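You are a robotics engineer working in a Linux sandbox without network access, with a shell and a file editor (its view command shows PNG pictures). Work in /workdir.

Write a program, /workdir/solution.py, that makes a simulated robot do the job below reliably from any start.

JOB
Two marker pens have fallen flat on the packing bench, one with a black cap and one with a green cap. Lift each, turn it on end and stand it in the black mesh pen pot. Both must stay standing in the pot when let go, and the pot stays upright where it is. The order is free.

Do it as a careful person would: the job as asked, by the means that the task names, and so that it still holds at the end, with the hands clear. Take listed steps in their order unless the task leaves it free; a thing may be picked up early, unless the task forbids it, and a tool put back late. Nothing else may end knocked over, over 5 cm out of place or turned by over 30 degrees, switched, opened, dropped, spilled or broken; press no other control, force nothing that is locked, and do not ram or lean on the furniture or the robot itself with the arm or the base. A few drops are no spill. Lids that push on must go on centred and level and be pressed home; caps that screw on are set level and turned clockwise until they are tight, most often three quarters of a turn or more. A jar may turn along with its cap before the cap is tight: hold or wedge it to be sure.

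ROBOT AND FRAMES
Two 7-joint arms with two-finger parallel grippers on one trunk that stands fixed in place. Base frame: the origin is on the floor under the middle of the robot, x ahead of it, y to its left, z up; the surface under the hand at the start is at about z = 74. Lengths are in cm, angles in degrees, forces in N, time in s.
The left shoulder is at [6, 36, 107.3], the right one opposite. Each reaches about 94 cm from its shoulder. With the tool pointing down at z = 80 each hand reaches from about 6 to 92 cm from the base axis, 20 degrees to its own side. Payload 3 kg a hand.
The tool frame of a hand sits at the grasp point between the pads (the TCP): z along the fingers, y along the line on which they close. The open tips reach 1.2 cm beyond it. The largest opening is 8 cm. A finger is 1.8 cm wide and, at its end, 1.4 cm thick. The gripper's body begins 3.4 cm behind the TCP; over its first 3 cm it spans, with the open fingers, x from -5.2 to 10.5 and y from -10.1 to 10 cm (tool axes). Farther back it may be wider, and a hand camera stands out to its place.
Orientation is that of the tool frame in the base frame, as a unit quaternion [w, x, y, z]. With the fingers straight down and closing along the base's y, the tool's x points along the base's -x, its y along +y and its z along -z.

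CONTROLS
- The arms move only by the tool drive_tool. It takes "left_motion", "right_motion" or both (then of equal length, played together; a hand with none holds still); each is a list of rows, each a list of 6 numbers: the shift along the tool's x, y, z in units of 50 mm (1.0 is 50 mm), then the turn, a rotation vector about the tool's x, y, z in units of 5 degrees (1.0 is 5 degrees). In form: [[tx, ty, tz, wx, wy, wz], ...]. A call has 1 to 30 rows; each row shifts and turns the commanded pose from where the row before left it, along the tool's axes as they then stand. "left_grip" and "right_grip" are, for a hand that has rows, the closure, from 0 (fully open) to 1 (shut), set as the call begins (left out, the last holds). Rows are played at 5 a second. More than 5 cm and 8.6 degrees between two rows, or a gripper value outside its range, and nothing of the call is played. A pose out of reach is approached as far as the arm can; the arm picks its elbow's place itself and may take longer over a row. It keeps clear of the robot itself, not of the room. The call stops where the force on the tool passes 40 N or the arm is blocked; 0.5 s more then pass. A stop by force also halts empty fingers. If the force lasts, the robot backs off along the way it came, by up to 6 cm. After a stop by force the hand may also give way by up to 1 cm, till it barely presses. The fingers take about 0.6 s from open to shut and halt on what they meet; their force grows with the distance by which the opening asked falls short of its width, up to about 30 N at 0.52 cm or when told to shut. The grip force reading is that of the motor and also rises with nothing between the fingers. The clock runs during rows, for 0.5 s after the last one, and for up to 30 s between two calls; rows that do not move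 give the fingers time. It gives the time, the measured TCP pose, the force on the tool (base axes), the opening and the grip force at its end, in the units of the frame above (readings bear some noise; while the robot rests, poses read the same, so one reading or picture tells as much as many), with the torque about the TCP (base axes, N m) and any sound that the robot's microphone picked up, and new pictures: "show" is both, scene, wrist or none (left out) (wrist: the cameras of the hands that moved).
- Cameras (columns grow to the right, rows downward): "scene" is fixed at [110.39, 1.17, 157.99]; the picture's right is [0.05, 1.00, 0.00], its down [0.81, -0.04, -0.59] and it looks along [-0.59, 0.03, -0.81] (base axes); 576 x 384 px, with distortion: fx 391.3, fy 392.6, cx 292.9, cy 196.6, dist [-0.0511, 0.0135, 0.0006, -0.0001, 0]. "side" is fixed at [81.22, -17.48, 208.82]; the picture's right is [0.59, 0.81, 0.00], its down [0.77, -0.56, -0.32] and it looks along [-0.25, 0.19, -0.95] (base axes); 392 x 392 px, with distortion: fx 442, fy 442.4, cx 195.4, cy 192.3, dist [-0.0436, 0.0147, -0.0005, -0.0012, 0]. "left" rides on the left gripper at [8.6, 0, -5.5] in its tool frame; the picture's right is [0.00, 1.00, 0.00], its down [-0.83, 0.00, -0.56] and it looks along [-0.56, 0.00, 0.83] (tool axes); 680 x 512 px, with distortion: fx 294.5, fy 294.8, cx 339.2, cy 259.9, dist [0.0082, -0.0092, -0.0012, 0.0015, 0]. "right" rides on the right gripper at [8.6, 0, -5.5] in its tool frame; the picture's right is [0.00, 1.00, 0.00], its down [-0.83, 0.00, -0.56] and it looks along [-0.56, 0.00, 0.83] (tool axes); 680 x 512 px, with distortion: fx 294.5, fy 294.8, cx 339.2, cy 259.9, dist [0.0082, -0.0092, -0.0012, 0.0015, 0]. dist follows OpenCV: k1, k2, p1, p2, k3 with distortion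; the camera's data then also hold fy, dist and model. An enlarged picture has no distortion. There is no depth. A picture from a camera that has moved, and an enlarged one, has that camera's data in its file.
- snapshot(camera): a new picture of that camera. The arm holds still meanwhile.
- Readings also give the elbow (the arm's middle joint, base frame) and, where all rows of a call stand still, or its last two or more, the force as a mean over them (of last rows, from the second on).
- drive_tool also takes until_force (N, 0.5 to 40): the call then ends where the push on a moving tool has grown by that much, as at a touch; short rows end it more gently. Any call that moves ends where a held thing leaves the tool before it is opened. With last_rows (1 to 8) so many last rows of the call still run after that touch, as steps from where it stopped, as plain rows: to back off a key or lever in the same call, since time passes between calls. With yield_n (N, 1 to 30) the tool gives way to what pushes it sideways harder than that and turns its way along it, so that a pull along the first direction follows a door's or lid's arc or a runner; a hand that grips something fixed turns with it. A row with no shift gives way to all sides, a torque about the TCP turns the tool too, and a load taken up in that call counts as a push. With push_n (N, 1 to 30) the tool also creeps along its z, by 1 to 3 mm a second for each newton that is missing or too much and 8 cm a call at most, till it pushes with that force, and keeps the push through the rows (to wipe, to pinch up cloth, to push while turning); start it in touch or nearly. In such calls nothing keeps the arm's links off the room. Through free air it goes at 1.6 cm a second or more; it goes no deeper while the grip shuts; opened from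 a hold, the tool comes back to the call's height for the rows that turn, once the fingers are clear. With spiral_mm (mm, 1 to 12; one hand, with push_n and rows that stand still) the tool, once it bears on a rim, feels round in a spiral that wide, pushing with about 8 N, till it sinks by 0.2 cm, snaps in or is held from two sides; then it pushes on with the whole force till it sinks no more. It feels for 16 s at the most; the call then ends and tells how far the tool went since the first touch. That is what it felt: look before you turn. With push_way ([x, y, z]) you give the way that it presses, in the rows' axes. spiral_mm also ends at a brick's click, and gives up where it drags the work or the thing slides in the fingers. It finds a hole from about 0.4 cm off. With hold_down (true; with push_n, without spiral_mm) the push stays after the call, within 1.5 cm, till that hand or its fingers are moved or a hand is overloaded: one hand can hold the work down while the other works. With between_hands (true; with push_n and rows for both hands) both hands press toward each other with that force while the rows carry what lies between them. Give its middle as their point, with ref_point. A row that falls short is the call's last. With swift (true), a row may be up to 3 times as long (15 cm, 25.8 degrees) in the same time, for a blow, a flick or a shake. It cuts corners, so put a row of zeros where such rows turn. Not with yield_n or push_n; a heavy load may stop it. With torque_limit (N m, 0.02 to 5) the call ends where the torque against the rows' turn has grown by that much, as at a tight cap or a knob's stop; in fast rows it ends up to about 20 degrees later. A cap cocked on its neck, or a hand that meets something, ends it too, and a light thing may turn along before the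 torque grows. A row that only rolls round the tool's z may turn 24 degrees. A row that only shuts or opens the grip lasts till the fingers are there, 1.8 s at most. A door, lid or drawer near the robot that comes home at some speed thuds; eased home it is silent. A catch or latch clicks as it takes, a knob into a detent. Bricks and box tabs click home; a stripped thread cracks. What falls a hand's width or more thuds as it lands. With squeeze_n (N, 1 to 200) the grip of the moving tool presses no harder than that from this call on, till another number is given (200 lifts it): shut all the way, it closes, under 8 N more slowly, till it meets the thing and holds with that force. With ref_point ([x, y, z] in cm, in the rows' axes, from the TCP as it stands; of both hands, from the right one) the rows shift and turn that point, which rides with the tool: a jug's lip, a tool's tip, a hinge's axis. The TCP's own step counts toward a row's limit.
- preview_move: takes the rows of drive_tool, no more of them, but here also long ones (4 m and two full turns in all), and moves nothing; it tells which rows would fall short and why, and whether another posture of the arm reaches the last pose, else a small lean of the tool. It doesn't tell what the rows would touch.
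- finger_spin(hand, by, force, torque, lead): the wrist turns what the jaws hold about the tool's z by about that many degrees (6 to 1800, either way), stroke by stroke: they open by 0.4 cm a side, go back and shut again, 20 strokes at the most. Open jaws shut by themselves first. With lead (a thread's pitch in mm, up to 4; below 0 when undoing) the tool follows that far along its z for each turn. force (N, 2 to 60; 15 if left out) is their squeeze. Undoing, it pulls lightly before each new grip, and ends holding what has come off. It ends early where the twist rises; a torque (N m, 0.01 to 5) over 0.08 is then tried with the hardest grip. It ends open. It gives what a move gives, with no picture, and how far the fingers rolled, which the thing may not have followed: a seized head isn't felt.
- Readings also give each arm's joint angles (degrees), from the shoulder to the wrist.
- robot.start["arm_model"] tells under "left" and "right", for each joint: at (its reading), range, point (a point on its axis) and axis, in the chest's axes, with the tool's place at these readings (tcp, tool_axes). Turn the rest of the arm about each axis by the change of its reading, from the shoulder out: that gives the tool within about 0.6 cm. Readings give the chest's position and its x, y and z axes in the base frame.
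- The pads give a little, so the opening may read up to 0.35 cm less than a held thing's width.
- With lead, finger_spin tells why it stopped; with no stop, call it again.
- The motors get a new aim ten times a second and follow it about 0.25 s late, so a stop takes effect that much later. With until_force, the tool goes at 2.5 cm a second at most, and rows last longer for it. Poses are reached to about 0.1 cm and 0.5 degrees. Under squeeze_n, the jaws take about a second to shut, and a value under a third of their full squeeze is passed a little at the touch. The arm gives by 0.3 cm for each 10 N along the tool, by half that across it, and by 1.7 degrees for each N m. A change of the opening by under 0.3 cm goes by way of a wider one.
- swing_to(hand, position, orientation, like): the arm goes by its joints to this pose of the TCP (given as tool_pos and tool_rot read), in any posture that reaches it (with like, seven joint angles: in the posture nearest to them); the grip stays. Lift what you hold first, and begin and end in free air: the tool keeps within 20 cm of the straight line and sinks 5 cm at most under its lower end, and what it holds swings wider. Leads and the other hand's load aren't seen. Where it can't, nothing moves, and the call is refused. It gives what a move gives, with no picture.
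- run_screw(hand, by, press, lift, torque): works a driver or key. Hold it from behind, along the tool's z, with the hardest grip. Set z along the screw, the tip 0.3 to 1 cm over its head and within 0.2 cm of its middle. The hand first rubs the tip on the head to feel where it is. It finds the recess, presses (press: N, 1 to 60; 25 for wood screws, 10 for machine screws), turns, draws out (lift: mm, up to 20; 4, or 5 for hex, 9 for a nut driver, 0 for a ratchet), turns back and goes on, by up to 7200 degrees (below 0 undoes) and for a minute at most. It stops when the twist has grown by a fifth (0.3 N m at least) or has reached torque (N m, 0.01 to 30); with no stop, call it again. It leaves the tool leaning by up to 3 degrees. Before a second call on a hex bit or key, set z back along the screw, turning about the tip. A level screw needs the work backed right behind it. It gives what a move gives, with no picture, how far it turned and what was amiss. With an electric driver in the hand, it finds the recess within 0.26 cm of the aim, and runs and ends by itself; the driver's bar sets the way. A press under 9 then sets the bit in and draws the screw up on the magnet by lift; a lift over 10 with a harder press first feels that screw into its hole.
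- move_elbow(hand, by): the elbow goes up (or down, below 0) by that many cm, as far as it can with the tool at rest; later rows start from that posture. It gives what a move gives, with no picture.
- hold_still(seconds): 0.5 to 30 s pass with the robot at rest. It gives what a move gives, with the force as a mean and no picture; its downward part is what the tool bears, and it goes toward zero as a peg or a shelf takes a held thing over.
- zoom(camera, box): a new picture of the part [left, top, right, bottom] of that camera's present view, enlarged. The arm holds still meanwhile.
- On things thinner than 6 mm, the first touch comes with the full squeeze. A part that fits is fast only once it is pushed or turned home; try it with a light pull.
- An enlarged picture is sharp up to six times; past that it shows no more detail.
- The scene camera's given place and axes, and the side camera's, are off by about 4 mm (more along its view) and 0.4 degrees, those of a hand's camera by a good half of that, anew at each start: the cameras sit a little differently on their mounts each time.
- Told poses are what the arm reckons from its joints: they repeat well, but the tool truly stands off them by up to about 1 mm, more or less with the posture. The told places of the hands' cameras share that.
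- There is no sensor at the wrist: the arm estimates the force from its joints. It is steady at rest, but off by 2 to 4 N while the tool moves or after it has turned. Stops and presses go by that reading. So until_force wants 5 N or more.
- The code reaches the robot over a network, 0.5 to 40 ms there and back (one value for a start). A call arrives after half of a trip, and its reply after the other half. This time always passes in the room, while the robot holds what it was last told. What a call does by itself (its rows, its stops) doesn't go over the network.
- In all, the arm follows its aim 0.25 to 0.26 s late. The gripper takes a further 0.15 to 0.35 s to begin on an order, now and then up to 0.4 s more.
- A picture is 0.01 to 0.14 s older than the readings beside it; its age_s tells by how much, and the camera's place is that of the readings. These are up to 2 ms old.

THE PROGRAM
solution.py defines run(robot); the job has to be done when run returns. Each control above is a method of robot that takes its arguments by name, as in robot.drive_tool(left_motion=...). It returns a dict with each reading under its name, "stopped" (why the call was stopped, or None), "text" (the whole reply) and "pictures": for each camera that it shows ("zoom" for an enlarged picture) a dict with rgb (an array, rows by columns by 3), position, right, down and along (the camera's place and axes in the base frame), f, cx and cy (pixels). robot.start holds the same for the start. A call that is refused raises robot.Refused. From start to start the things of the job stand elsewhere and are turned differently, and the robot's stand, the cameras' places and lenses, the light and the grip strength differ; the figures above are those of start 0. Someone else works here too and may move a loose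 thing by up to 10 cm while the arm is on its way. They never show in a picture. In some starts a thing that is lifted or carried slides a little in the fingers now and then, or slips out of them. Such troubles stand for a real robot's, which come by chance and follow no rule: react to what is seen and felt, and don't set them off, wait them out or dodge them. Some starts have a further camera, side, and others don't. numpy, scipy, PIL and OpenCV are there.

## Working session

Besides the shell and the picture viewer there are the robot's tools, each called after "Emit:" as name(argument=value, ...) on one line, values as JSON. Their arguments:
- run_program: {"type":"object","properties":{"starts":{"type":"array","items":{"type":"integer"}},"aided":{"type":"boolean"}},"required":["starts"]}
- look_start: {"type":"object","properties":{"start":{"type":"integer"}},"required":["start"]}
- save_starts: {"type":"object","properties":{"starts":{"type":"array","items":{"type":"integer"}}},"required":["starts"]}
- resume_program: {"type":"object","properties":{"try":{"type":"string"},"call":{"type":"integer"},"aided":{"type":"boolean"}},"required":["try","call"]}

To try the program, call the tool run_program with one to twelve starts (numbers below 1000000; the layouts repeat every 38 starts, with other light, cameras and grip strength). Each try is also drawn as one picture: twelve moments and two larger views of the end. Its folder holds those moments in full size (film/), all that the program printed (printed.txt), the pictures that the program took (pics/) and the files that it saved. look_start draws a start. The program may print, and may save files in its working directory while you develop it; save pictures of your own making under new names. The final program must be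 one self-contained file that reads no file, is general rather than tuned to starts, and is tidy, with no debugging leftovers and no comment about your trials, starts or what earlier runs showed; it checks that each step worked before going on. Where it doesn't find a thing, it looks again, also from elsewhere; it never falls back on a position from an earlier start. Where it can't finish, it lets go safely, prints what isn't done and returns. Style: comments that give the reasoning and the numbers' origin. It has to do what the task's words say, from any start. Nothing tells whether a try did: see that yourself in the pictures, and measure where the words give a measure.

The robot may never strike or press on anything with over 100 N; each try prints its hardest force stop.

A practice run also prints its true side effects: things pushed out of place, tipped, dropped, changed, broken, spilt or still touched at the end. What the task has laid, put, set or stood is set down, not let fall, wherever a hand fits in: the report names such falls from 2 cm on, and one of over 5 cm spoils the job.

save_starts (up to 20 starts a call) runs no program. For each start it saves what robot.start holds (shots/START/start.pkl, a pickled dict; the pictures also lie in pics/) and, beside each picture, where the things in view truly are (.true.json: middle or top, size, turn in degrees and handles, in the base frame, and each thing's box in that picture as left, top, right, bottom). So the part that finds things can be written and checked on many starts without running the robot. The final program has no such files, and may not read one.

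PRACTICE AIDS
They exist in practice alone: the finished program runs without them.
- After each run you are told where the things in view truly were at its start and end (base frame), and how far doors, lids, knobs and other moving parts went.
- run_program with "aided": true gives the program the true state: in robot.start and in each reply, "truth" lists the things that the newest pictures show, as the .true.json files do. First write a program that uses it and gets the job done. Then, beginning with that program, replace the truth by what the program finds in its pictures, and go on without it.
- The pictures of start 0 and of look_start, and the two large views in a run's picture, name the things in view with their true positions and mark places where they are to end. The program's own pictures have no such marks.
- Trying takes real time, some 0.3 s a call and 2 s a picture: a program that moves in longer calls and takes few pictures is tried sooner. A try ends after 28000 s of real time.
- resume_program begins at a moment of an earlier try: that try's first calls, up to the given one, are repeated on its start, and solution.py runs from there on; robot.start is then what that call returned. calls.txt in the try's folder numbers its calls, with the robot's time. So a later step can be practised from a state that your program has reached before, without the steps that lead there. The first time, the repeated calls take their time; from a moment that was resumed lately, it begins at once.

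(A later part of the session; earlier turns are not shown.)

View /workdir/dev/m1.png

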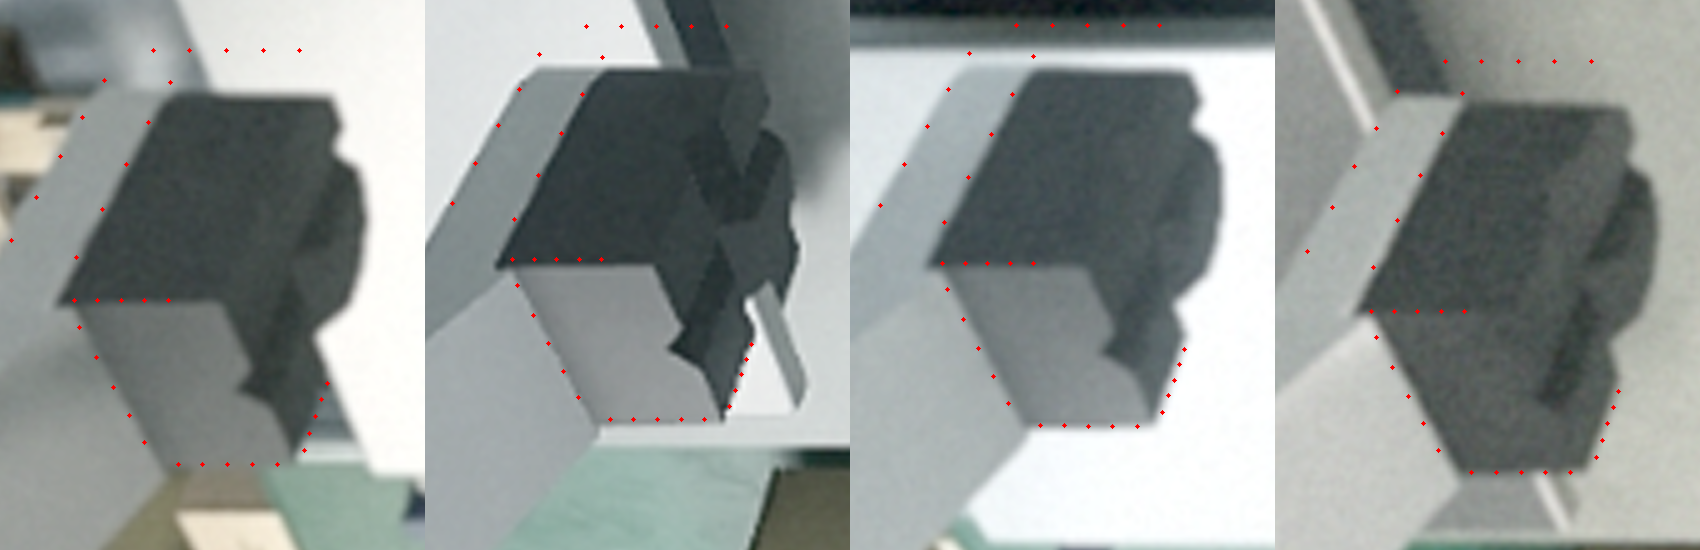

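```bash
cd /workdir; ls; ls dev dev/src runs; wc dev/src/*.py; cat dev/src/a_head.py dev/src/b_view.py
```

```text
dev
pics
runs
shots
solution.py
start0
dev:
aided1.py
all.py
hand.py
lib.py
lst.py
m1.png
m2.png
mont.py
mounts.py
pm.py
slip.py
src
t_fit.py
t_pad.py
t_stereo.py

dev/src:
a_head.py
b_view.py
c_find.py
d_arm.py
e_hand.py

runs:
002_start0
003_start12
003_start15
003_start4
003_start5
004_start126
004_start129
004_start164
004_start167
004_start202
004_start205
004_start50
004_start53
004_start88
004_start91
005_start129
005_start202
005_start50
005_start53
005_start91
006_start13
006_start14
006_start16
006_start18
006_start2
006_start3
006_start7
006_start9
  115   535  3912 dev/src/a_head.py
  124   822  6748 dev/src/b_view.py
  191  1284 10051 dev/src/c_find.py
  149   781  7279 dev/src/d_arm.py
   38   223  1634 dev/src/e_hand.py
  617  3645 29624 total
"""Stand two fallen marker pens in the mesh pen pot.

A pen is gripped near one end with the hand leaning back from it. Tipping the
hand through a right angle then turns the pen on end, with the fingers high
enough on it to set it on the pot's floor, and with both pen and pot in view of
the hand's camera. A pen that no arm can take straight to the pot in that way
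is first laid down in a better place. Every step is checked by sight; after a
miss or a drop the pen is looked for afresh.

Lengths are in cm and angles in degrees, in the base frame unless said otherwise.
"""
from collections import namedtuple
from functools import cached_property
from itertools import product

import cv2
import numpy as np
from scipy.spatial import cKDTree
from scipy.spatial.transform import Rotation

# ---------------------------------------------------------------- the things

BENCH = 74.0                    # height of the bench top, as given

# The markers' and the pot's sizes, measured in enlarged pictures. Places on a
# pen count from its middle towards the cap.
PEN_HALF = 6.75
PLUG_END = -5.95                # a short coloured plug, then the white barrel
CAP_START = 1.75
BARREL_R, CAP_R = 0.83, 0.9
POT_R, POT_INNER_R = 4.0, 3.7
POT_FLOOR, POT_RIM = BENCH + 0.4, BENCH + 9.8
RIM_BAND = 0.6                  # height of the solid band round the mouth

COLOURS = ("black", "green")
UP = np.array([0.0, 0.0, 1.0])


# ------------------------------------------------------------------ geometry

def norm(v):
    return np.sqrt(np.einsum("...i,...i", v, v))


def unit(v):
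    return v / np.maximum(norm(v), 1e-9)[..., None]


def wrap(angle):
    return (angle + 180.0) % 360.0 - 180.0


def heading(yaw, rise=0.0):
    """Unit vector(s) at a compass angle, raised by an angle from the level."""
    yaw, rise = np.broadcast_arrays(np.radians(yaw), np.radians(rise))
    return np.stack([np.cos(yaw) * np.cos(rise), np.sin(yaw) * np.cos(rise), np.sin(rise)], -1)


def bearing(v):
    return np.degrees(np.arctan2(v[..., 1], v[..., 0]))


def grid(*axes):
    """Every combination of the given values, one to a row."""
    return np.stack(np.meshgrid(*axes, indexing="ij"), -1).reshape(-1, len(axes)).astype(float)


def at_height(v, z):
    """A point or pose with another z."""
    return np.r_[v[:2], z, v[3:]]


# A pose is [x, y, z, yaw, pitch, roll]. With all angles zero the fingers point
# down and the camera looks ahead; pitch swings the fingers towards the yaw's
# heading. The yaw is not wrapped, so it also tells how the wrist is wound.
FINGERS_DOWN = np.diag([-1.0, 1.0, -1.0])


def axes_of(pose):
    angles = np.asarray(pose)[..., 3:] * [1, -1, 1]
    return Rotation.from_euler("ZYX", angles, degrees=True).as_matrix() @ FINGERS_DOWN


def pose_of(position, axes, near_yaw):
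    yaw, pitch, roll = Rotation.from_matrix(axes @ FINGERS_DOWN).as_euler("ZYX", degrees=True)
    return np.r_[position, near_yaw + wrap(yaw - near_yaw), -pitch, roll]


class Pen(namedtuple("Pen", "middle axis")):
    """Where a pen is; the axis points to the cap."""

    def at(self, along):
        return self.middle + np.multiply.outer(along, self.axis)

    def ends(self):
        """The lower end and the upper end."""
        return sorted(self.at([-PEN_HALF, PEN_HALF]), key=lambda end: end[2])

    def distance(self, points):
        """From the points to the pen's surface."""
        offset = points - self.middle
        along = offset @ self.axis
        beyond = np.abs(along) - PEN_HALF
        beside = norm(offset - along[..., None] * self.axis) - CAP_R
        return np.where(beyond > 0, np.hypot(beyond, np.maximum(beside, 0)), beside)

    def in_tool(self, pose):
        axes = axes_of(pose)
        return Pen((self.middle - pose[:3]) @ axes, self.axis @ axes)

    def in_base(self, pose):
        axes = axes_of(pose)
        return Pen(pose[:3] + axes @ self.middle, axes @ self.axis)


# ------------------------------------------------------------------ pictures

class View:
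    """A picture with its camera; what it shows is read off at points in space."""

    def __init__(self, picture, hidden_by=()):
        self.rgb = np.asarray(picture["rgb"], np.float32) / 255
        self.position = np.array(picture["position"], float)
        self.axes = np.array([picture["right"], picture["down"], picture["along"]], float)
        self.focal = picture["f"], picture.get("fy", picture["f"])
        self.centre = picture["cx"], picture["cy"]
        self.distortion = [float(k) for k in picture.get("dist", np.zeros(5))]
        # Red and blue alone make the green cap as dark as the black one.
        self.grey = (self.rgb[..., 0] + self.rgb[..., 2]) / 2
        self.open = np.ones_like(self.grey)
        for solid in hidden_by:
            cv2.fillConvexPoly(self.open, cv2.convexHull(self.project(solid).astype(np.int32)), 0)
        self._slopes = {}

    def project(self, points):
        local = ((points - self.position).reshape(-1, 3) @ self.axes.T).astype(np.float32)
        depth = np.maximum(local[:, 2], 1e-3)
        # Clipping keeps the lens polynomial from folding far points back into the picture.
        x, y = np.clip(local[:, 0] / depth, -1.5, 1.5), np.clip(local[:, 1] / depth, -1.5, 1.5)
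        k1, k2, p1, p2, k3 = self.distortion
        r2 = x * x + y * y
        stretch = 1 + r2 * (k1 + r2 * (k2 + r2 * k3)) + 2 * (p1 * y + p2 * x)
        pixels = np.stack([(x * stretch + p2 * r2) * self.focal[0] + self.centre[0],
                           (y * stretch + p1 * r2) * self.focal[1] + self.centre[1]], -1)
        return pixels.astype(np.float32).reshape(*np.shape(points)[:-1], 2)

    @staticmethod
    def sample(image, pixels):
        """The image's channels at pixels of any shape; zero outside the picture."""
        count, width = pixels.size // 2, 4096       # OpenCV takes at most 32767 rows or columns
        padded = np.zeros(((count // width + 1) * width, 2), np.float32)
        padded[:count] = pixels.reshape(-1, 2)
        values = cv2.remap(image, padded.reshape(-1, width, 2), None, cv2.INTER_LINEAR)
        return values.reshape(len(padded), -1)[:count].reshape(*pixels.shape[:-1], values.size // len(padded))

    def shows(self, points):
        return self.sample(self.open, self.project(points))[..., 0] > 0.99

    @cached_property
    def _tones(self):
        # Logarithms turn shade and colour cast into offsets, which drop out of differences.
        light = np.log(cv2.GaussianBlur(self.grey, (0, 0), 0.6) + 0.04)
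        green = np.log(cv2.GaussianBlur(self.rgb[..., 1], (0, 0), 0.6) + 0.04) - light
        return np.dstack([light, green, self.open])

    def tones(self, points):
        """Lightness and greenness at the points, and whether each is in sight."""
        light, green, seen = np.moveaxis(self.sample(self._tones, self.project(points)), -1, 0)
        return light, green, seen > 0.99

    def edges(self, points, tangents, outwards, blur):
        """How steeply the picture brightens outwards across an outline, less
        its slope along the outline, so that grain and mesh count for nothing."""
        if blur not in self._slopes:
            smooth = cv2.GaussianBlur(self.grey, (0, 0), blur)
            level = cv2.GaussianBlur(self.grey, (0, 0), 3 * blur + 3) + 0.1
            self._slopes[blur] = np.dstack(np.gradient(smooth)[::-1]) * (self.open * (blur + 1) / level)[..., None]
        pixels = self.project(points)
        along = unit(self.project(points + 0.05 * tangents) - pixels)
        across = along[..., ::-1] * np.float32([1, -1])
        across *= np.sign(((self.project(points + 0.05 * outwards) - pixels) * across).sum(-1, keepdims=True))
        slope = self.sample(self._slopes[blur], pixels)
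        rise = (slope * across).sum(-1)
        return np.sign(rise) * np.maximum(np.abs(rise) - np.abs((slope * along).sum(-1)), 0)


def mean_where(values, seen):
    return (values * seen).sum(-1) / np.maximum(seen.sum(-1), 1e-6)


def climb(score, start, spread, rounds=6, count=160):
    """Cross-entropy search: draw around the best so far, keep the best eighth, repeat."""
    random = np.random.default_rng(0)
    best, shape = np.array(start, float), np.diag(np.square(spread))
    for _ in range(rounds):
        trials = np.r_[[best], random.multivariate_normal(best, shape, count)]
        elite = trials[np.argsort(-score(trials))[:count // 8]]
        shape = 0.1 * shape + 0.9 * (elite - best).T @ (elite - best) / len(elite)
        best = np.average(elite, axis=0, weights=np.arange(len(elite), 0, -1) ** 2)
    return best


SURVEY_R = 24.0     # a survey maps this far round its middle: half a pen, the hand, and some to spare


def edge_points(views, middle):
    """Places in space of the sharp edges round a point, by stereo between views
    of one hand's camera. Each edge in the last view gets the height at which
    all other views show the same edge."""
    cell = 0.15                                             # about one pixel on the bench
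    ticks = np.arange(-SURVEY_R - 4, SURVEY_R + 4, cell)
    plan = (grid(ticks, ticks, [0]) + at_height(middle, BENCH)).reshape(len(ticks), len(ticks), 3)
    slopes = []
    for view in views:
        light, _, seen = view.tones(plan)
        seen = cv2.erode(seen.astype(np.uint8), np.ones((9, 9), np.uint8))
        slopes.append(np.dstack(np.gradient(cv2.GaussianBlur(light, (0, 0), 1.0))) * seen[..., None])

    def local(a, b):
        return cv2.blur(a[..., 0] * b[..., 0] + a[..., 1] * b[..., 1], (7, 7))

    eye, own = views[-1].position, slopes[-1]
    own_energy = local(own, own)
    heights = BENCH + np.arange(-1.2, 15.0, 0.4)
    matches = np.ones((len(heights), *own_energy.shape), np.float32)
    for view, slope in zip(views[:-1], slopes[:-1]):
        for match, z in zip(matches, heights):
            # The cameras are level with each other, so parallax is a plain shift.
            shift = (eye - view.position) * (z - BENCH) / (eye[2] - z) / cell
            other = cv2.warpAffine(slope, np.array([[1, 0, -shift[1]], [0, 1, -shift[0]]]), match.shape)
            np.minimum(match, 2 * local(own, other) / (own_energy + local(other, other) + 1e-9), out=match)
    keep = (matches.max(0) > 0.8) & (norm(own) > 0.025)     # grain and soft shadows slope less
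    z = heights[matches.argmax(0)[keep]]
    points = eye + (plan[keep] - eye) * ((eye[2] - z) / (eye[2] - BENCH))[:, None]
    # Stray matches stand alone, while a true edge has dozens of points to the centimetre.
    points = points[cKDTree(points).query_ball_point(points, 1.0, return_length=True) >= 18]
    return np.unique(np.round(points / 0.4), axis=0) * 0.4
```

```bash
cd /workdir; cat dev/src/c_find.py dev/src/d_arm.py dev/src/e_hand.py
```

```text
# ------------------------------------------------------------- finding a pen

def pen_frame(view, middle, axis):
    """For pens seen from a camera: the way to the camera and the way across,
    both square to the axis, and the camera's distance from the axis."""
    to_eye = view.position - middle
    to_eye = to_eye - (to_eye * axis).sum(-1, keepdims=True) * axis
    facing = unit(to_eye)
    return facing, np.cross(axis, facing), np.maximum(norm(to_eye), 1.5)


def in_frame(coefficients, *directions):
    """Points or vectors given by their parts along three directions, for each of many frames."""
    return coefficients @ np.stack(directions, 1)


# Spots on and round a pen as (along, across, towards the camera). Those on it
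# keep off the middle line, where the print and the highlight are.
PEN_SPOTS = {
    "barrel": grid([-5.3, -3.8, -0.5, 1.1], [-0.35, 0.35], [0.75]),
    "cap": grid([2.4, 4.2, 6.0], [-0.35, 0.35], [0.75]),
    "plug": grid([-6.35], [-0.3, 0.3], [0.75]),
    "round": np.r_[grid([2.8, 5.6, -6.3], [-2.1, 2.1], [0]), [[8.2, 0, 0], [-8.2, 0, 0]]],
}


def pen_pattern(view, middle, axis, colour):
    """How well each of many pens matches the picture's tones, up to 1: a dark
    plug, a white barrel and a dark cap of the right colour, with room round them."""
    facing, across, _ = pen_frame(view, middle, axis)
    light, green, seen = {}, {}, {}
    for part, spots in PEN_SPOTS.items():
        light[part], green[part], seen[part] = view.tones(middle[:, None] + in_frame(spots, axis, across, facing))

    def share(part, difference, enough):
        return mean_where(np.clip(difference / enough, -1, 1), seen[part])

    white, ink = (mean_where(light[part], seen[part])[:, None] for part in ("barrel", "cap"))
    # Against the barrel, a green cap is greener by about 0.7 and a black one by 0.
    tint = green["cap"] - mean_where(green["barrel"], seen["barrel"])[:, None] - 0.22
    tests = np.array([share("barrel", light["barrel"] - ink, 0.8),
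                      share("cap", white - light["cap"], 0.8),
                      share("plug", white - light["plug"], 0.5),
                      share("cap", tint if colour == "green" else -tint, 0.12),
                      0.5 + 0.5 * share("round", np.abs(light["round"] - ink) - 0.3, 0.3)])
    return (tests.mean(0) + tests.min(0)) / 2 * (seen["cap"].any(1) & seen["barrel"].any(1))


def pen_outline(view, middle, axis, blur):
    """How sharply the picture shows each pen's flanks, colour changes and ends."""
    facing, across, distance = pen_frame(view, middle, axis)
    stations, hands = grid(np.linspace(-6.4, 5.4, 12), [-1, 1]).T
    radius = np.where(stations < CAP_START, BARREL_R, CAP_R)
    graze = radius / distance[:, None]      # from near by, the flanks seen lie short of the widest place
    outwards = in_frame(np.stack([0 * graze, hands * np.sqrt(1 - graze ** 2), graze], -1), axis, across, facing)
    points = middle[:, None] + stations[:, None] * axis[:, None] + radius[:, None] * outwards
    flanks = np.abs(view.edges(points, axis[:, None], outwards, blur))

    rings = []
    turns = np.radians([-45, -22, 0, 22, 45])[:, None]
    eye_along = ((view.position - middle) * axis).sum(-1)
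    for station, radius, is_end in ((PLUG_END, BARREL_R, False), (CAP_START, BARREL_R, False),
                                    (-PEN_HALF, 0.75, True), (PEN_HALF, 0.5, True)):
        # Where an end's face is in sight, its far half forms the outline.
        half = np.where(is_end & (eye_along / station > 1), -1, 1)[:, None, None] * facing[:, None]
        points = (middle + station * axis)[:, None] + radius * (np.cos(turns) * half + np.sin(turns) * across[:, None])
        rise = view.edges(points, np.cos(turns) * across[:, None] - np.sin(turns) * half,
                          -np.sign(station) * axis[:, None], blur)
        rings.append(np.abs(rise) if is_end else np.maximum(rise, 0))
    # The root lets many fair edges outweigh a few strong ones.
    return np.sqrt(np.concatenate([flanks, *rings], 1)).mean(1)


def fit_pen(views, colour, pen, spread, blurs=(3.0, 1.0), rests_on=None):
    """Refine a pen's place. The spread is how far off it may be: along, across
    and upwards in cm, then sideways and upwards in degrees. Returns the pen and
    how well the better half of the views bear it out."""
    level = unit(np.cross(pen.axis, views[-1].position - pen.middle if abs(pen.axis[2]) > 0.5 else UP))
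    frame = np.array([pen.axis, level, np.cross(level, pen.axis)])

    def unpack(x):
        middle, axis = pen.middle + x[:, :3] @ frame, unit(pen.axis + np.radians(x[:, 3:]) @ frame[1:])
        if rests_on is not None:
            middle[:, 2] = rests_on + PEN_HALF * np.abs(axis[:, 2]) + BARREL_R * norm(axis[:, :2])
        return middle, axis

    def scores(x, blur):
        middle, axis = unpack(x)
        return np.array([pen_outline(view, middle, axis, blur) + 0.5 * pen_pattern(view, middle, axis, colour)
                         for view in views])

    best, spread = np.zeros(5), np.array(spread, float)
    for blur in blurs:
        best = climb(lambda x: scores(x, blur).mean(0), best, spread)
        spread = spread * 0.4
    middle, axis = unpack(best[None])
    return Pen(middle[0], axis[0]), np.sort(scores(best[None], blurs[-1])[:, 0])[len(views) // 2:].mean()


def search_pen(views, colour, places, axes, wanted):
    """The likeliest few pens whose cap begins at one of the places and points along one of the axes."""
    # Where white barrel meets dark cap there is a strong step in lightness.
    step = 0
    for view in views:
        light, _, seen = view.tones(places[:, None] + grid([-0.6, 0, 0.6], [-0.6, 0, 0.6]) @ view.axes[:2])
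        step = step + (np.ptp(light, axis=1) > 0.6) * seen.all(1) - 0.4 * seen.all(1)
    places = places[step > 0]
    middle = (places[:, None] - CAP_START * axes).reshape(-1, 3).astype(np.float32)
    axis = np.tile(axes.astype(np.float32), (len(places), 1))
    above_bench = middle[:, 2] - PEN_HALF * np.abs(axis[:, 2]) > BENCH - 0.3
    middle, axis = middle[above_bench], axis[above_bench]

    # Six spots down the pen weed out nearly all; the rest get the full pattern.
    rough = np.zeros(len(middle))
    for view in views:
        skin = middle + 0.7 * unit(view.position - middle).astype(np.float32)
        light, _, seen = view.tones(skin + np.float32([-6.4, 2.7, 5.6, -5.0, -2.2, 0.8])[:, None, None] * axis)
        white = light[3:].min(0)
        rough += np.clip(white - light[1:3].max(0), 0, 0.8) * (1 + np.clip(white - light[0], 0, 0.5)) * seen.all(0)
    top = np.argsort(-rough)[:20000]
    middle, axis = middle[top], axis[top]
    score = sum(np.maximum(pen_pattern(view, middle, axis, colour), 0) ** 3 for view in views)
    found = []
    while len(found) < wanted and np.any(score > 0.1):
        found.append(Pen(middle[score.argmax()].astype(float), axis[score.argmax()].astype(float)))
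        score[norm(middle - found[-1].middle) + PEN_HALF * norm(axis - found[-1].axis) < 4] = 0
    return found


# ----------------------------------------------------------- finding the pot

def pot_pattern(view, centres):
    """How well a pot at each place matches the picture's tones, up to 1: a dark
    rim round a lighter mouth, over a dark floor, with lighter ground on both sides."""
    centres = np.c_[centres, np.zeros(len(centres))]
    near = unit((view.position - centres) * [1, 1, 0])

    def ring(radius, z, turns):
        """Lightness round the pot; turn 0 is nearest to the camera."""
        spots = radius * heading(turns) + z * UP
        return view.tones(centres[:, None] + in_frame(spots, near, np.cross(UP, near), UP + 0 * near))[::2]

    def darker(inner, outer, enough):
        seen = inner[1] & outer[1]
        return mean_where(np.clip((outer[0] - inner[0]) / enough, -1, 1), seen) * (seen.mean(1) > 0.4)

    far, front = np.linspace(80, 280, 11), np.linspace(-90, 90, 7)
    rim = ring(3.85, POT_RIM - 0.2, far)
    tests = np.array([darker(rim, ring(4.9, POT_RIM + 0.3, far), 0.6),
                      darker(rim, ring(2.7, POT_RIM - 0.7, far), 0.3),
                      darker(ring(3.0, POT_FLOOR, front), ring(5.2, BENCH, front), 0.6)])
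    return (tests.mean(0) + tests.min(0)) / 2


def pot_outline(view, centres, blur):
    """How sharply the picture shows the edges of the rim and the foot of a pot at each place."""
    centres = np.c_[centres, np.zeros(len(centres))]
    near = bearing(view.position - centres.mean(0))
    far, front = np.linspace(80, 280, 24), np.linspace(-70, 70, 12)
    rises = []
    for radius, z, turns, outwards in ((POT_R, POT_RIM - 0.1, far, 1),
                                       (POT_INNER_R, POT_RIM - RIM_BAND, far[3:-3:2], -1),
                                       (POT_INNER_R, POT_RIM - 0.1, front, -1),
                                       (POT_R, POT_RIM - RIM_BAND, front, 1),
                                       (POT_R - 0.1, BENCH + 0.1, front, 1)):
        spokes = heading(near + turns)
        rises.append(view.edges(centres[:, None] + radius * spokes + z * UP, np.cross(UP, spokes), outwards * spokes, blur))
    return np.sqrt(np.maximum(np.concatenate(rises, 1), 0)).mean(1)


def fit_pot(views, centre, spread, blurs=(3.0, 1.0)):
    """Refine the pot's place; also returns how sharply the views show it there."""
    def score(centres, blur):
        return np.mean([pot_outline(view, centres, blur) for view in views], 0)

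    for blur in blurs:
        centre = climb(lambda x: score(x, blur), centre, [spread, spread], rounds=4, count=64)
        spread *= 0.4
    return centre, score(centre[None], blurs[-1])[0]


def search_pot(views, places, wanted):
    """The likeliest few of the places, with their scores."""
    score = sum(np.maximum(pot_pattern(view, places), 0) ** 3 for view in views)
    found = []
    while len(found) < wanted and np.any(score > 0.05):
        found.append((places[score.argmax()], score.max()))
        score[norm(places - found[-1][0]) < 5] = 0
    return found


# ------------------------------------------------------------------ the arms

class Setback(Exception):
    """A step did not work; the job goes on from a fresh look."""


class Arm:
    """One arm: what it can reach, and moves that tell whether they arrived."""

    ROW_CM, ROW_DEG = 4.8, 8.4      # just inside a row's limits of 5 cm and 8.6 degrees
    MAX_GAP = 8.0

    def __init__(self, robot, name):
        self.robot, self.name = robot, name
        self.side = 1 if name == "left" else -1
        self.readings = robot.start
        model = robot.start["arm_model"][name]
        chest, chest_axes = np.array(robot.start["chest position"]), np.array(robot.start["chest axes"])
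        self.rest, self.limits = np.array(model["at"]), np.array(model["range"])
        self.joint_points = chest + np.array(model["point"]) @ chest_axes
        self.joint_axes = unit(np.array(model["axis"]) @ chest_axes)
        self.shoulder = self.joint_points[0]
        self.rest_tcp, self.rest_axes = self.pose[:3], axes_of(self.pose)

    def reading(self, what):
        return np.array(self.readings[f"{self.name}_{what}"], float)

    @property
    def gap(self):
        return float(self.reading("finger_gap"))

    @property
    def pose(self):
        q = self.reading("joint angles")
        wound = self.side * (q[6] + q[4] - q[2] - q[0])     # the four rolling joints add up to about the yaw
        axes = Rotation.from_quat(np.roll(self.reading("tool_rot"), -1)).as_matrix()
        return pose_of(self.reading("tool_pos"), axes, wound)

    def outward(self, point):
        return bearing(point[..., :3] - self.shoulder)

    def span(self, point):
        return norm(point[..., :2] - self.shoulder[:2])

    def middle_yaw(self, point):
        """The yaw at which the last joint is in the middle of its range."""
        return self.outward(point) + self.side * self.limits[6].mean()

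    def forward(self, q):
        """TCP, tool axes, and each joint's point and axis, for rows of joint angles."""
        turn, shift = np.tile(np.eye(3), (len(q), 1, 1)), np.zeros((len(q), 3))
        points, axes = [], []
        for point, axis, angle in zip(self.joint_points, self.joint_axes, np.radians(q - self.rest).T):
            points.append(turn @ point + shift)
            axes.append(turn @ axis)
            turn = turn @ Rotation.from_rotvec(angle[:, None] * axis).as_matrix()
            shift = points[-1] - turn @ point
        return turn @ self.rest_tcp + shift, turn @ self.rest_axes, np.stack(points, 1), np.stack(axes, 1)

    def solve(self, poses):
        """Elbow-up joint angles for each pose, and the degrees to spare at the
        tightest joint (below 0: out of reach). Damped least squares."""
        poses = np.atleast_2d(poses)
        goal = axes_of(poses)
        low, high = self.limits.T.copy()
        low[3] = 30.0                       # the elbow is stretched straight at 27
        low[2], high[2] = -75.0, 75.0       # rolled farther, the elbow sinks towards the bench
        outward = self.outward(poses)
        q = np.tile([0.0, 25.0, 0.0, 105.0, 0.0, 50.0, 0.0], (len(poses), 1))
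        q[:, 0], q[:, 6] = -self.side * outward, self.side * (poses[:, 3] - outward)
        lever = 30.0                        # cm that weigh as much as a radian
        for step in range(30):
            q = np.clip(q, low, high)
            tcp, axes, points, joint_axes = self.forward(q)
            error = np.c_[(poses[:, :3] - tcp) / lever, Rotation.from_matrix(goal @ axes.mT).as_rotvec()]
            jacobian = np.concatenate([np.cross(joint_axes, tcp[:, None] - points) / lever, joint_axes], 2).mT
            # The spare freedom eases joints away from their stops; the last steps only converge.
            ease = np.maximum(low + 25 - q, 0) - np.maximum(q - high + 25, 0)
            ease = np.radians(ease)[..., None] * (0.3 if step < 22 else 0.0)
            gram = jacobian @ jacobian.mT + 0.003 * np.eye(6)
            change = np.degrees(ease + jacobian.mT @ np.linalg.solve(gram, error[..., None] - jacobian @ ease))[..., 0]
            q += change / np.maximum(np.abs(change).max(1, keepdims=True) / 20, 1)
        spare = np.minimum(q - low, high - q).min(1)
        return q, np.where(norm(error) < 0.004, spare, -1.0)

    @staticmethod
    def between(start, goal, cm=ROW_CM, degrees=ROW_DEG):
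        """Even steps from one pose (left out) to another."""
        fine = Rotation.from_matrix(axes_of(np.linspace(start, goal, 21)))
        turn = 20 * np.degrees((fine[1:] * fine[:-1].inv()).magnitude().max())
        steps = int(max(norm(goal[:3] - start[:3]) / cm, turn / degrees)) + 1
        return list(np.linspace(start, goal, steps + 1)[1:])

    def rows(self, waypoints, cm=ROW_CM, degrees=ROW_DEG):
        """drive_tool's rows (units of 5 cm and 5 degrees, in the tool's axes) through the waypoints."""
        path = [self.pose]
        for waypoint in waypoints:
            path += self.between(path[-1], waypoint, cm, degrees)
        path = np.array(path)
        axes = axes_of(path)
        shifts = np.einsum("nij,ni->nj", axes[:-1], np.diff(path[:, :3], axis=0))
        turns = Rotation.from_matrix(axes[:-1].mT @ axes[1:]).as_rotvec(degrees=True)
        return (np.c_[shifts, turns] / 5).tolist()

    def can_follow(self, waypoints):
        """The robot's own word on reach and on meeting itself, from the present posture."""
        try:
            reply = self.robot.preview_move(**{f"{self.name}_motion": self.rows(waypoints, 40.0, 50.0)})
        except self.robot.Refused:
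            return False
        return "fall short" not in reply["text"]

    def drive(self, rows, gap=None, **options):
        """Play rows; returns why they were stopped, or None."""
        if gap is not None:
            options[f"{self.name}_grip"] = float(np.clip(1 - gap / self.MAX_GAP, 0, 1))
        for first in range(0, len(rows), 30):
            self.readings = self.robot.drive_tool(**{f"{self.name}_motion": rows[first:first + 30]}, **options)
            if self.readings["stopped"]:
                break
        return self.readings["stopped"]

    def is_at(self, pose, within):
        return norm(self.pose[:3] - pose[:3]) < within and norm(self.pose[3:] - pose[3:]) < 5 * within

    def move(self, *waypoints, cm=ROW_CM, within=0.6, **options):
        stopped = self.drive(self.rows(waypoints, cm), **options)
        if not self.is_at(waypoints[-1], within):
            raise Setback(stopped or f"the {self.name} hand fell short")

    def set_gap(self, gap):
        self.drive([[0.0] * 6], gap)

    def rise(self, z):
        """Straight up, as far as the arm goes."""
        if self.pose[2] < z - 1:
            self.drive(self.rows([at_height(self.pose, z)]))

    def swing(self, pose):
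        """Take the empty hand to a high pose, in a fresh elbow-up posture."""
        self.rise(SWING_Z)
        orientation = np.roll(Rotation.from_matrix(axes_of(pose)).as_quat(), 1)
        try:
            self.readings = self.robot.swing_to(hand=self.name, position=pose[:3].tolist(),
                                                orientation=orientation.tolist(), like=self.solve(pose)[0][0].tolist())
        except self.robot.Refused:
            self.drive(self.rows([pose]))


# ------------------------------------------------------------ the hand's bulk

def box(low, high):
    """Points at most 1 cm apart over the faces of a box."""
    points = grid(*(np.linspace(a, b, int(np.ceil(b - a)) + 1) for a, b in zip(low, high)))
    return points[(np.isclose(points, low) | np.isclose(points, high)).any(1)]


# In tool axes, from the robot's description and from pictures of the hand.
PALM = box([-2.0, -10.2, -10.4], [2.0, 10.2, -3.4])
HAND = np.concatenate([
    PALM,
    box([-5.3, -1.6, -8.3], [-3.0, 1.6, -4.5]),                             # block on the palm's back
    box([-4.5, -4.5, -17.0], [4.5, 4.5, -11.0]),                            # wrist
    box([-1.3] * 3, [1.3] * 3) @ Rotation.from_euler("y", 34, degrees=True).as_matrix() + [9.3, 0, -6.6],   # camera
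    np.linspace([2.5, 0, -9.0], [8.0, 0, -6.7], 7),                         # its stalk
])
TIP_Z, TIP_HALF_WIDTH = 1.2, 0.9


def fingers(gap):
    """The two fingers: each a tip 1.4 thick on a shank that bows outwards."""
    one = np.r_[box([-TIP_HALF_WIDTH, 0, -0.7], [TIP_HALF_WIDTH, 1.4, TIP_Z]), box([-1.0, 1.4, -3.4], [1.0, 2.7, -2.0])]
    one[:, 1] += gap / 2
    return one, one * [1, -1, 1]


def placed(points, pose):
    return points @ axes_of(pose).T + pose[:3]


def hand_view(picture, pose, gap):
    """A hand camera's picture, with the hand's own parts left out. They are
    widened by 0.4 cm, for the camera's mounting error."""
    slack = 0.4 * grid([-1, 1], [-1, 1], [-1, 1])[:, None]
    return View(picture, [placed((part + slack).reshape(-1, 3), pose) for part in (*fingers(gap), PALM[PALM[:, 2] > -5])])
```

```bash
cd /workdir; cat dev/lib.py dev/t_pad.py dev/t_stereo.py dev/t_fit.py dev/pm.py dev/lst.py; cat solution.py | tail -80
```

```text
import glob,os
_d=os.path.dirname(__file__)
exec(compile(''.join(open(f).read() for f in sorted(glob.glob(_d+'/src/*.py'))),'/workdir/dev/all.py','exec'))
open(_d+'/all.py','w').write(''.join(open(f).read() for f in sorted(glob.glob(_d+'/src/*.py'))))
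import pickle,time,json,sys
np.set_printoptions(precision=2,suppress=True,linewidth=200)
def montage(ims,n,out='/workdir/dev/m1.png'):
    ims=list(ims)
    while len(ims)%n: ims.append(ims[0]*0)
    cv2.imwrite(out,np.vstack([np.hstack(ims[k:k+n]) for k in range(0,len(ims),n)]))
def bgr(v): return np.ascontiguousarray((v.rgb[...,::-1]*255).astype('uint8'))
def load_pic(path):
    d=json.load(open(path[:-4]+'.json')); d['rgb']=cv2.imread(path)[...,::-1]; return d
def draw_pen(im,v,pen,col=(0,0,255)):
    f,a,d=pen_frame(v,pen.middle[None],pen.axis[None]); t=np.radians(np.linspace(-90,90,13))[:,None]
    P=[]
    for s,r in((-6.75,.75),(PLUG_END,BARREL_R),(CAP_START,BARREL_R),(5.4,CAP_R),(6.75,.5)):
        p=pen.at(s)+r*(np.cos(t)*f+np.sin(t)*a); P.append(p)
        cv2.polylines(im,[(v.project(p)*16).astype('i')],False,col,1,cv2.LINE_AA,4)
    for k in(0,-1): cv2.polylines(im,[(v.project(np.array(P)[:,k])*16).astype('i')],False,col,1,cv2.LINE_AA,4)
def draw_pot(im,v,c,col=(0,255,255)):
    for r,z in((POT_R,POT_RIM),(POT_INNER_R,POT_RIM-RIM_BAND),(3.9,74.1)):
        cv2.polylines(im,[(v.project(np.r_[c[:2],z]+r*heading(np.arange(0,360,10)))*16).astype('i')],True,col,1,cv2.LINE_AA,4)
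def true_pens(truth):
    return dict(zip(COLOURS,[Pen(np.array(t['centre']),heading(t['yaw'])) for t in truth if t['name']=='marker pen']))
def true_pot(truth): return np.array([t for t in truth if t['name']=='pot of pens'][0]['top'][:2])
from lib import *
class R: pass
PAD=np.array([[[.88,0,1.2],[.88,1.4,1.2]],[[.88,.96,1.2],[.88,.96,-.63]],[[.88,.96,-.63],[.88,.2,-.63]],[[.88,.9,-.63],[-.88,.9,-.63]],[[-.88,.9,-.63],[-.88,0,-.63]],[[-.88,0,-.63],[-.88,0,0]],[[.88,1.4,1.2],[.88,1.4,-.5]]])
def pad_pts(pose,gap):
    S=PAD+[0,gap/2,0]; S=placed(np.r_[S,S*[1,-1,1]],pose)
    t=np.linspace(.15,.85,5)[:,None,None]
    P=(S[:,0]*(1-t)+S[:,1]*t).reshape(-1,3); T=np.tile(unit(S[:,1]-S[:,0]),(5,1)); return S,P,T
ims=[];O=[]
for s in range(20):
    r=R(); r.start=pickle.load(open(f'../shots/{s}/start.pkl','rb'))
    for h in('left','right'):
        a=Arm(r,h); v=View(r.start['pictures'][h]); S,P,T=pad_pts(a.pose,a.gap)
        N=np.cross(T,v.axes[2]); x=np.zeros(3)
        f=lambda x,b: np.sqrt(np.abs(v.edges(P-x[:,None],T,N,b))).mean(1)
        G=grid(*[np.arange(-.7,.71,.07)]*2,np.arange(-.8,.81,.2))@v.axes
        x=G[f(G,1.5).argmax()]
        x=climb(lambda x:f(x,1.0),x,[.08]*3)
        pot=true_pot(json.load(open(f'../shots/{s}/pics/000_scene.true.json'))['things'])
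        e=[np.nan]*4
        hv=hand_view(r.start['pictures'][h],a.pose,a.gap)
        if pot_pattern(hv,pot[None])[0]>.3 and norm(pot-v.position[:2])<45:
            e0=fit_pot([hv],pot,1)[0]-pot; hv.position=hv.position+x; e=np.r_[e0,fit_pot([hv],pot,1)[0]-pot]
        O.append(np.r_[v.axes@x,f(x[None],1.0),e])
        if h=='right' and s<8:
            im=bgr(v); im=(255*(im/255)**.6).astype('uint8'); K=5
            im=cv2.resize(im,None,fx=K,fy=K,interpolation=cv2.INTER_CUBIC)
            for p in v.project(P-x): cv2.circle(im,tuple(((p+.5)*K).astype(int)),2,(0,0,255),-1)
            ims.append(im[325*K:435*K,155*K:240*K])
O=np.array(O); print(O[:,3].round(2)); print(np.nanmean(O,0),np.nanstd(O,0),np.nanmax(abs(O),0)); montage(ims[:8:2],4)
from lib import *
ims=[]
for s in (7,13,16,18,3,14,2,9):
    for t,truth,pics in pickle.load(open(f'/workdir/runs/006_start{s}/survey.pkl','rb')):
        p=np.array(t.get('centre',t.get('top')))
        V=[hand_view(*x) for x in pics]
        t0=time.time(); P=edge_points(V,p); dt=time.time()-t0
        im=bgr(V[-1]); im[V[-1].open<1]//=2
        for u,z in zip(V[-1].project(P),P[:,2]-74):
            col=(255,128,0) if z<1 else (255,255,0) if z<2.5 else (0,255,0) if z<4.6 else (0,255,255) if z<6.5 else (0,0,255) if z<8 else (255,0,255)
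            cv2.circle(im,tuple(int(k) for k in u),2,col,-1)
        cv2.putText(im,f'{s} {dt:.2f}s {len(P)}',(5,30),0,1,(0,0,255),2)
        ims.append(cv2.resize(im,(400,300),interpolation=cv2.INTER_AREA))
montage(ims[1:21],5)
from lib import *
for s in (7,13,16,18,3,14,2,9):
    for k,(t,truth,pics) in enumerate(pickle.load(open(f'/workdir/runs/006_start{s}/survey.pkl','rb'))):
        V=[hand_view(*x) for x in pics]; o=[]; t0=time.time()
        for v in V:
            if k==1: c,q=fit_pot([v],true_pot(truth),1); o.append(f'{c-true_pot(truth)} {q:.2f} {pot_pattern(v,c[None])[0]:.2f}')
            else:
                col=COLOURS[k//2]; T=true_pens(truth)[col]
                p,q=fit_pen([v],col,T,[.6,.6,0,4,0],rests_on=74.05); o.append(f'{(p.middle-T.middle)[:2]} {q:.2f} {wrap(bearing(p.axis)-bearing(T.axis)):4.1f}')
        print(s,k,' | '.join(o),f'{(time.time()-t0)/4:.2f}s',[round(x[0]['age_s'],2) for x in pics][:1])
import sys,cv2,numpy as np,glob
run=sys.argv[1]; n=int(sys.argv[2]); w=int(sys.argv[3]); ims=[]
for i in sys.argv[4:]:
    f=sorted(glob.glob(f'runs/{run}/pics/{i}*.png'))[0]
    im=cv2.imread(f); im=cv2.resize(im,(w,w*3//4),interpolation=cv2.INTER_AREA)
    cv2.putText(im,f.split('/')[-1][:-4],(5,18),0,0.6,(0,0,255),2); ims.append(im)
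while len(ims)%n: ims.append(ims[0]*0)
cv2.imwrite('dev/m1.png',np.vstack([np.hstack(ims[k:k+n]) for k in range(0,len(ims),n)]))
import json,pickle,glob,sys
for i in map(int,sys.argv[1:]):
    th={}
    for f in sorted(glob.glob(f'shots/{i}/pics/*.true.json')):
        cam=f.split('_')[-1].split('.')[0]
        for t in json.load(open(f))['things']:
            key=(t['name'],tuple(t.get('centre',t.get('top'))))
            th.setdefault(key,[t,[]])[1].append(cam)
    print('==',i)
    for k,(t,c) in sorted(th.items()):
        if k[0] in('pot of pens',): continue
        print('  ',k[0],k[1],t.get('size'),t.get('yaw'),t.get('tilt'),t.get('foot_top_z'),c)
        path = [self.pose]
        for waypoint in waypoints:
            path += self.between(path[-1], waypoint, cm, degrees)
        path = np.array(path)
        axes = axes_of(path)
        shifts = np.einsum("nij,ni->nj", axes[:-1], np.diff(path[:, :3], axis=0))
        turns = Rotation.from_matrix(axes[:-1].mT @ axes[1:]).as_rotvec(degrees=True)
        return (np.c_[shifts, turns] / 5).tolist()

    def can_follow(self, waypoints):
        """The robot's own word on reach and on meeting itself, from the present posture."""
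        try:
            reply = self.robot.preview_move(**{f"{self.name}_motion": self.rows(waypoints, 40.0, 50.0)})
        except self.robot.Refused:
            return False
        return "fall short" not in reply["text"]

    def drive(self, rows, gap=None, **options):
        """Play rows; returns why they were stopped, or None."""
        if gap is not None:
            options[f"{self.name}_grip"] = float(np.clip(1 - gap / self.MAX_GAP, 0, 1))
        for first in range(0, len(rows), 30):
            self.readings = self.robot.drive_tool(**{f"{self.name}_motion": rows[first:first + 30]}, **options)
            if self.readings["stopped"]:
                break
        return self.readings["stopped"]

    def is_at(self, pose, within):
        return norm(self.pose[:3] - pose[:3]) < within and norm(self.pose[3:] - pose[3:]) < 5 * within

    def move(self, *waypoints, cm=ROW_CM, within=0.6, **options):
        stopped = self.drive(self.rows(waypoints, cm), **options)
        if not self.is_at(waypoints[-1], within):
            raise Setback(stopped or f"the {self.name} hand fell short")

    def set_gap(self, gap):
        self.drive([[0.0] * 6], gap)

    def rise(self, z):
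        """Straight up, as far as the arm goes."""
        if self.pose[2] < z - 1:
            self.drive(self.rows([at_height(self.pose, z)]))

    def swing(self, pose):
        """Take the empty hand to a high pose, in a fresh elbow-up posture."""
        self.rise(SWING_Z)
        orientation = np.roll(Rotation.from_matrix(axes_of(pose)).as_quat(), 1)
        try:
            self.readings = self.robot.swing_to(hand=self.name, position=pose[:3].tolist(),
                                                orientation=orientation.tolist(), like=self.solve(pose)[0][0].tolist())
        except self.robot.Refused:
            self.drive(self.rows([pose]))


SWING_Z=101
import pickle
def viewpoints(arm,point):
    yaw=arm.outward(point); span=arm.span(point)
    back=max(4.0,span-70)
    pitch=np.degrees(np.arctan2(back+8.6,33))-24
    c=at_height(point,101)-back*heading(yaw)
    return [np.r_[c+a*heading(yaw)+b*heading(yaw+90),yaw,pitch,0] for a,b in ((-6,-1),(2,-6),(3,5),(0,0))]
def run(robot):
    arms=[Arm(robot,n) for n in('left','right')]
    out=[]; f=open('log.txt','w')
    for t in robot.start['truth']:
        if t['name'] not in('marker pen','pot of pens'): continue
        p=np.array(t.get('centre',t.get('top')))
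        arm,other=sorted(arms,key=lambda a:a.span(p))
        park=np.array([40,other.side*48,104,0,0,0.])
        if not other.is_at(park,1): other.swing(park)
        V=viewpoints(arm,p); pics=[]
        for i,v in enumerate(V):
            if i==0: arm.swing(v); print(arm.solve(v),arm.reading('joint angles'),file=f)
            else: arm.drive(arm.rows([v]))
            r=robot.snapshot(camera=arm.name)
            pics.append((r['pictures'][arm.name],arm.pose,arm.gap))
            print(arm.readings['time_s'],np.round(arm.pose-v,2),file=f)
        out.append((t,r['truth'],pics))
    pickle.dump(out,open('survey.pkl','wb')); f.close()
```

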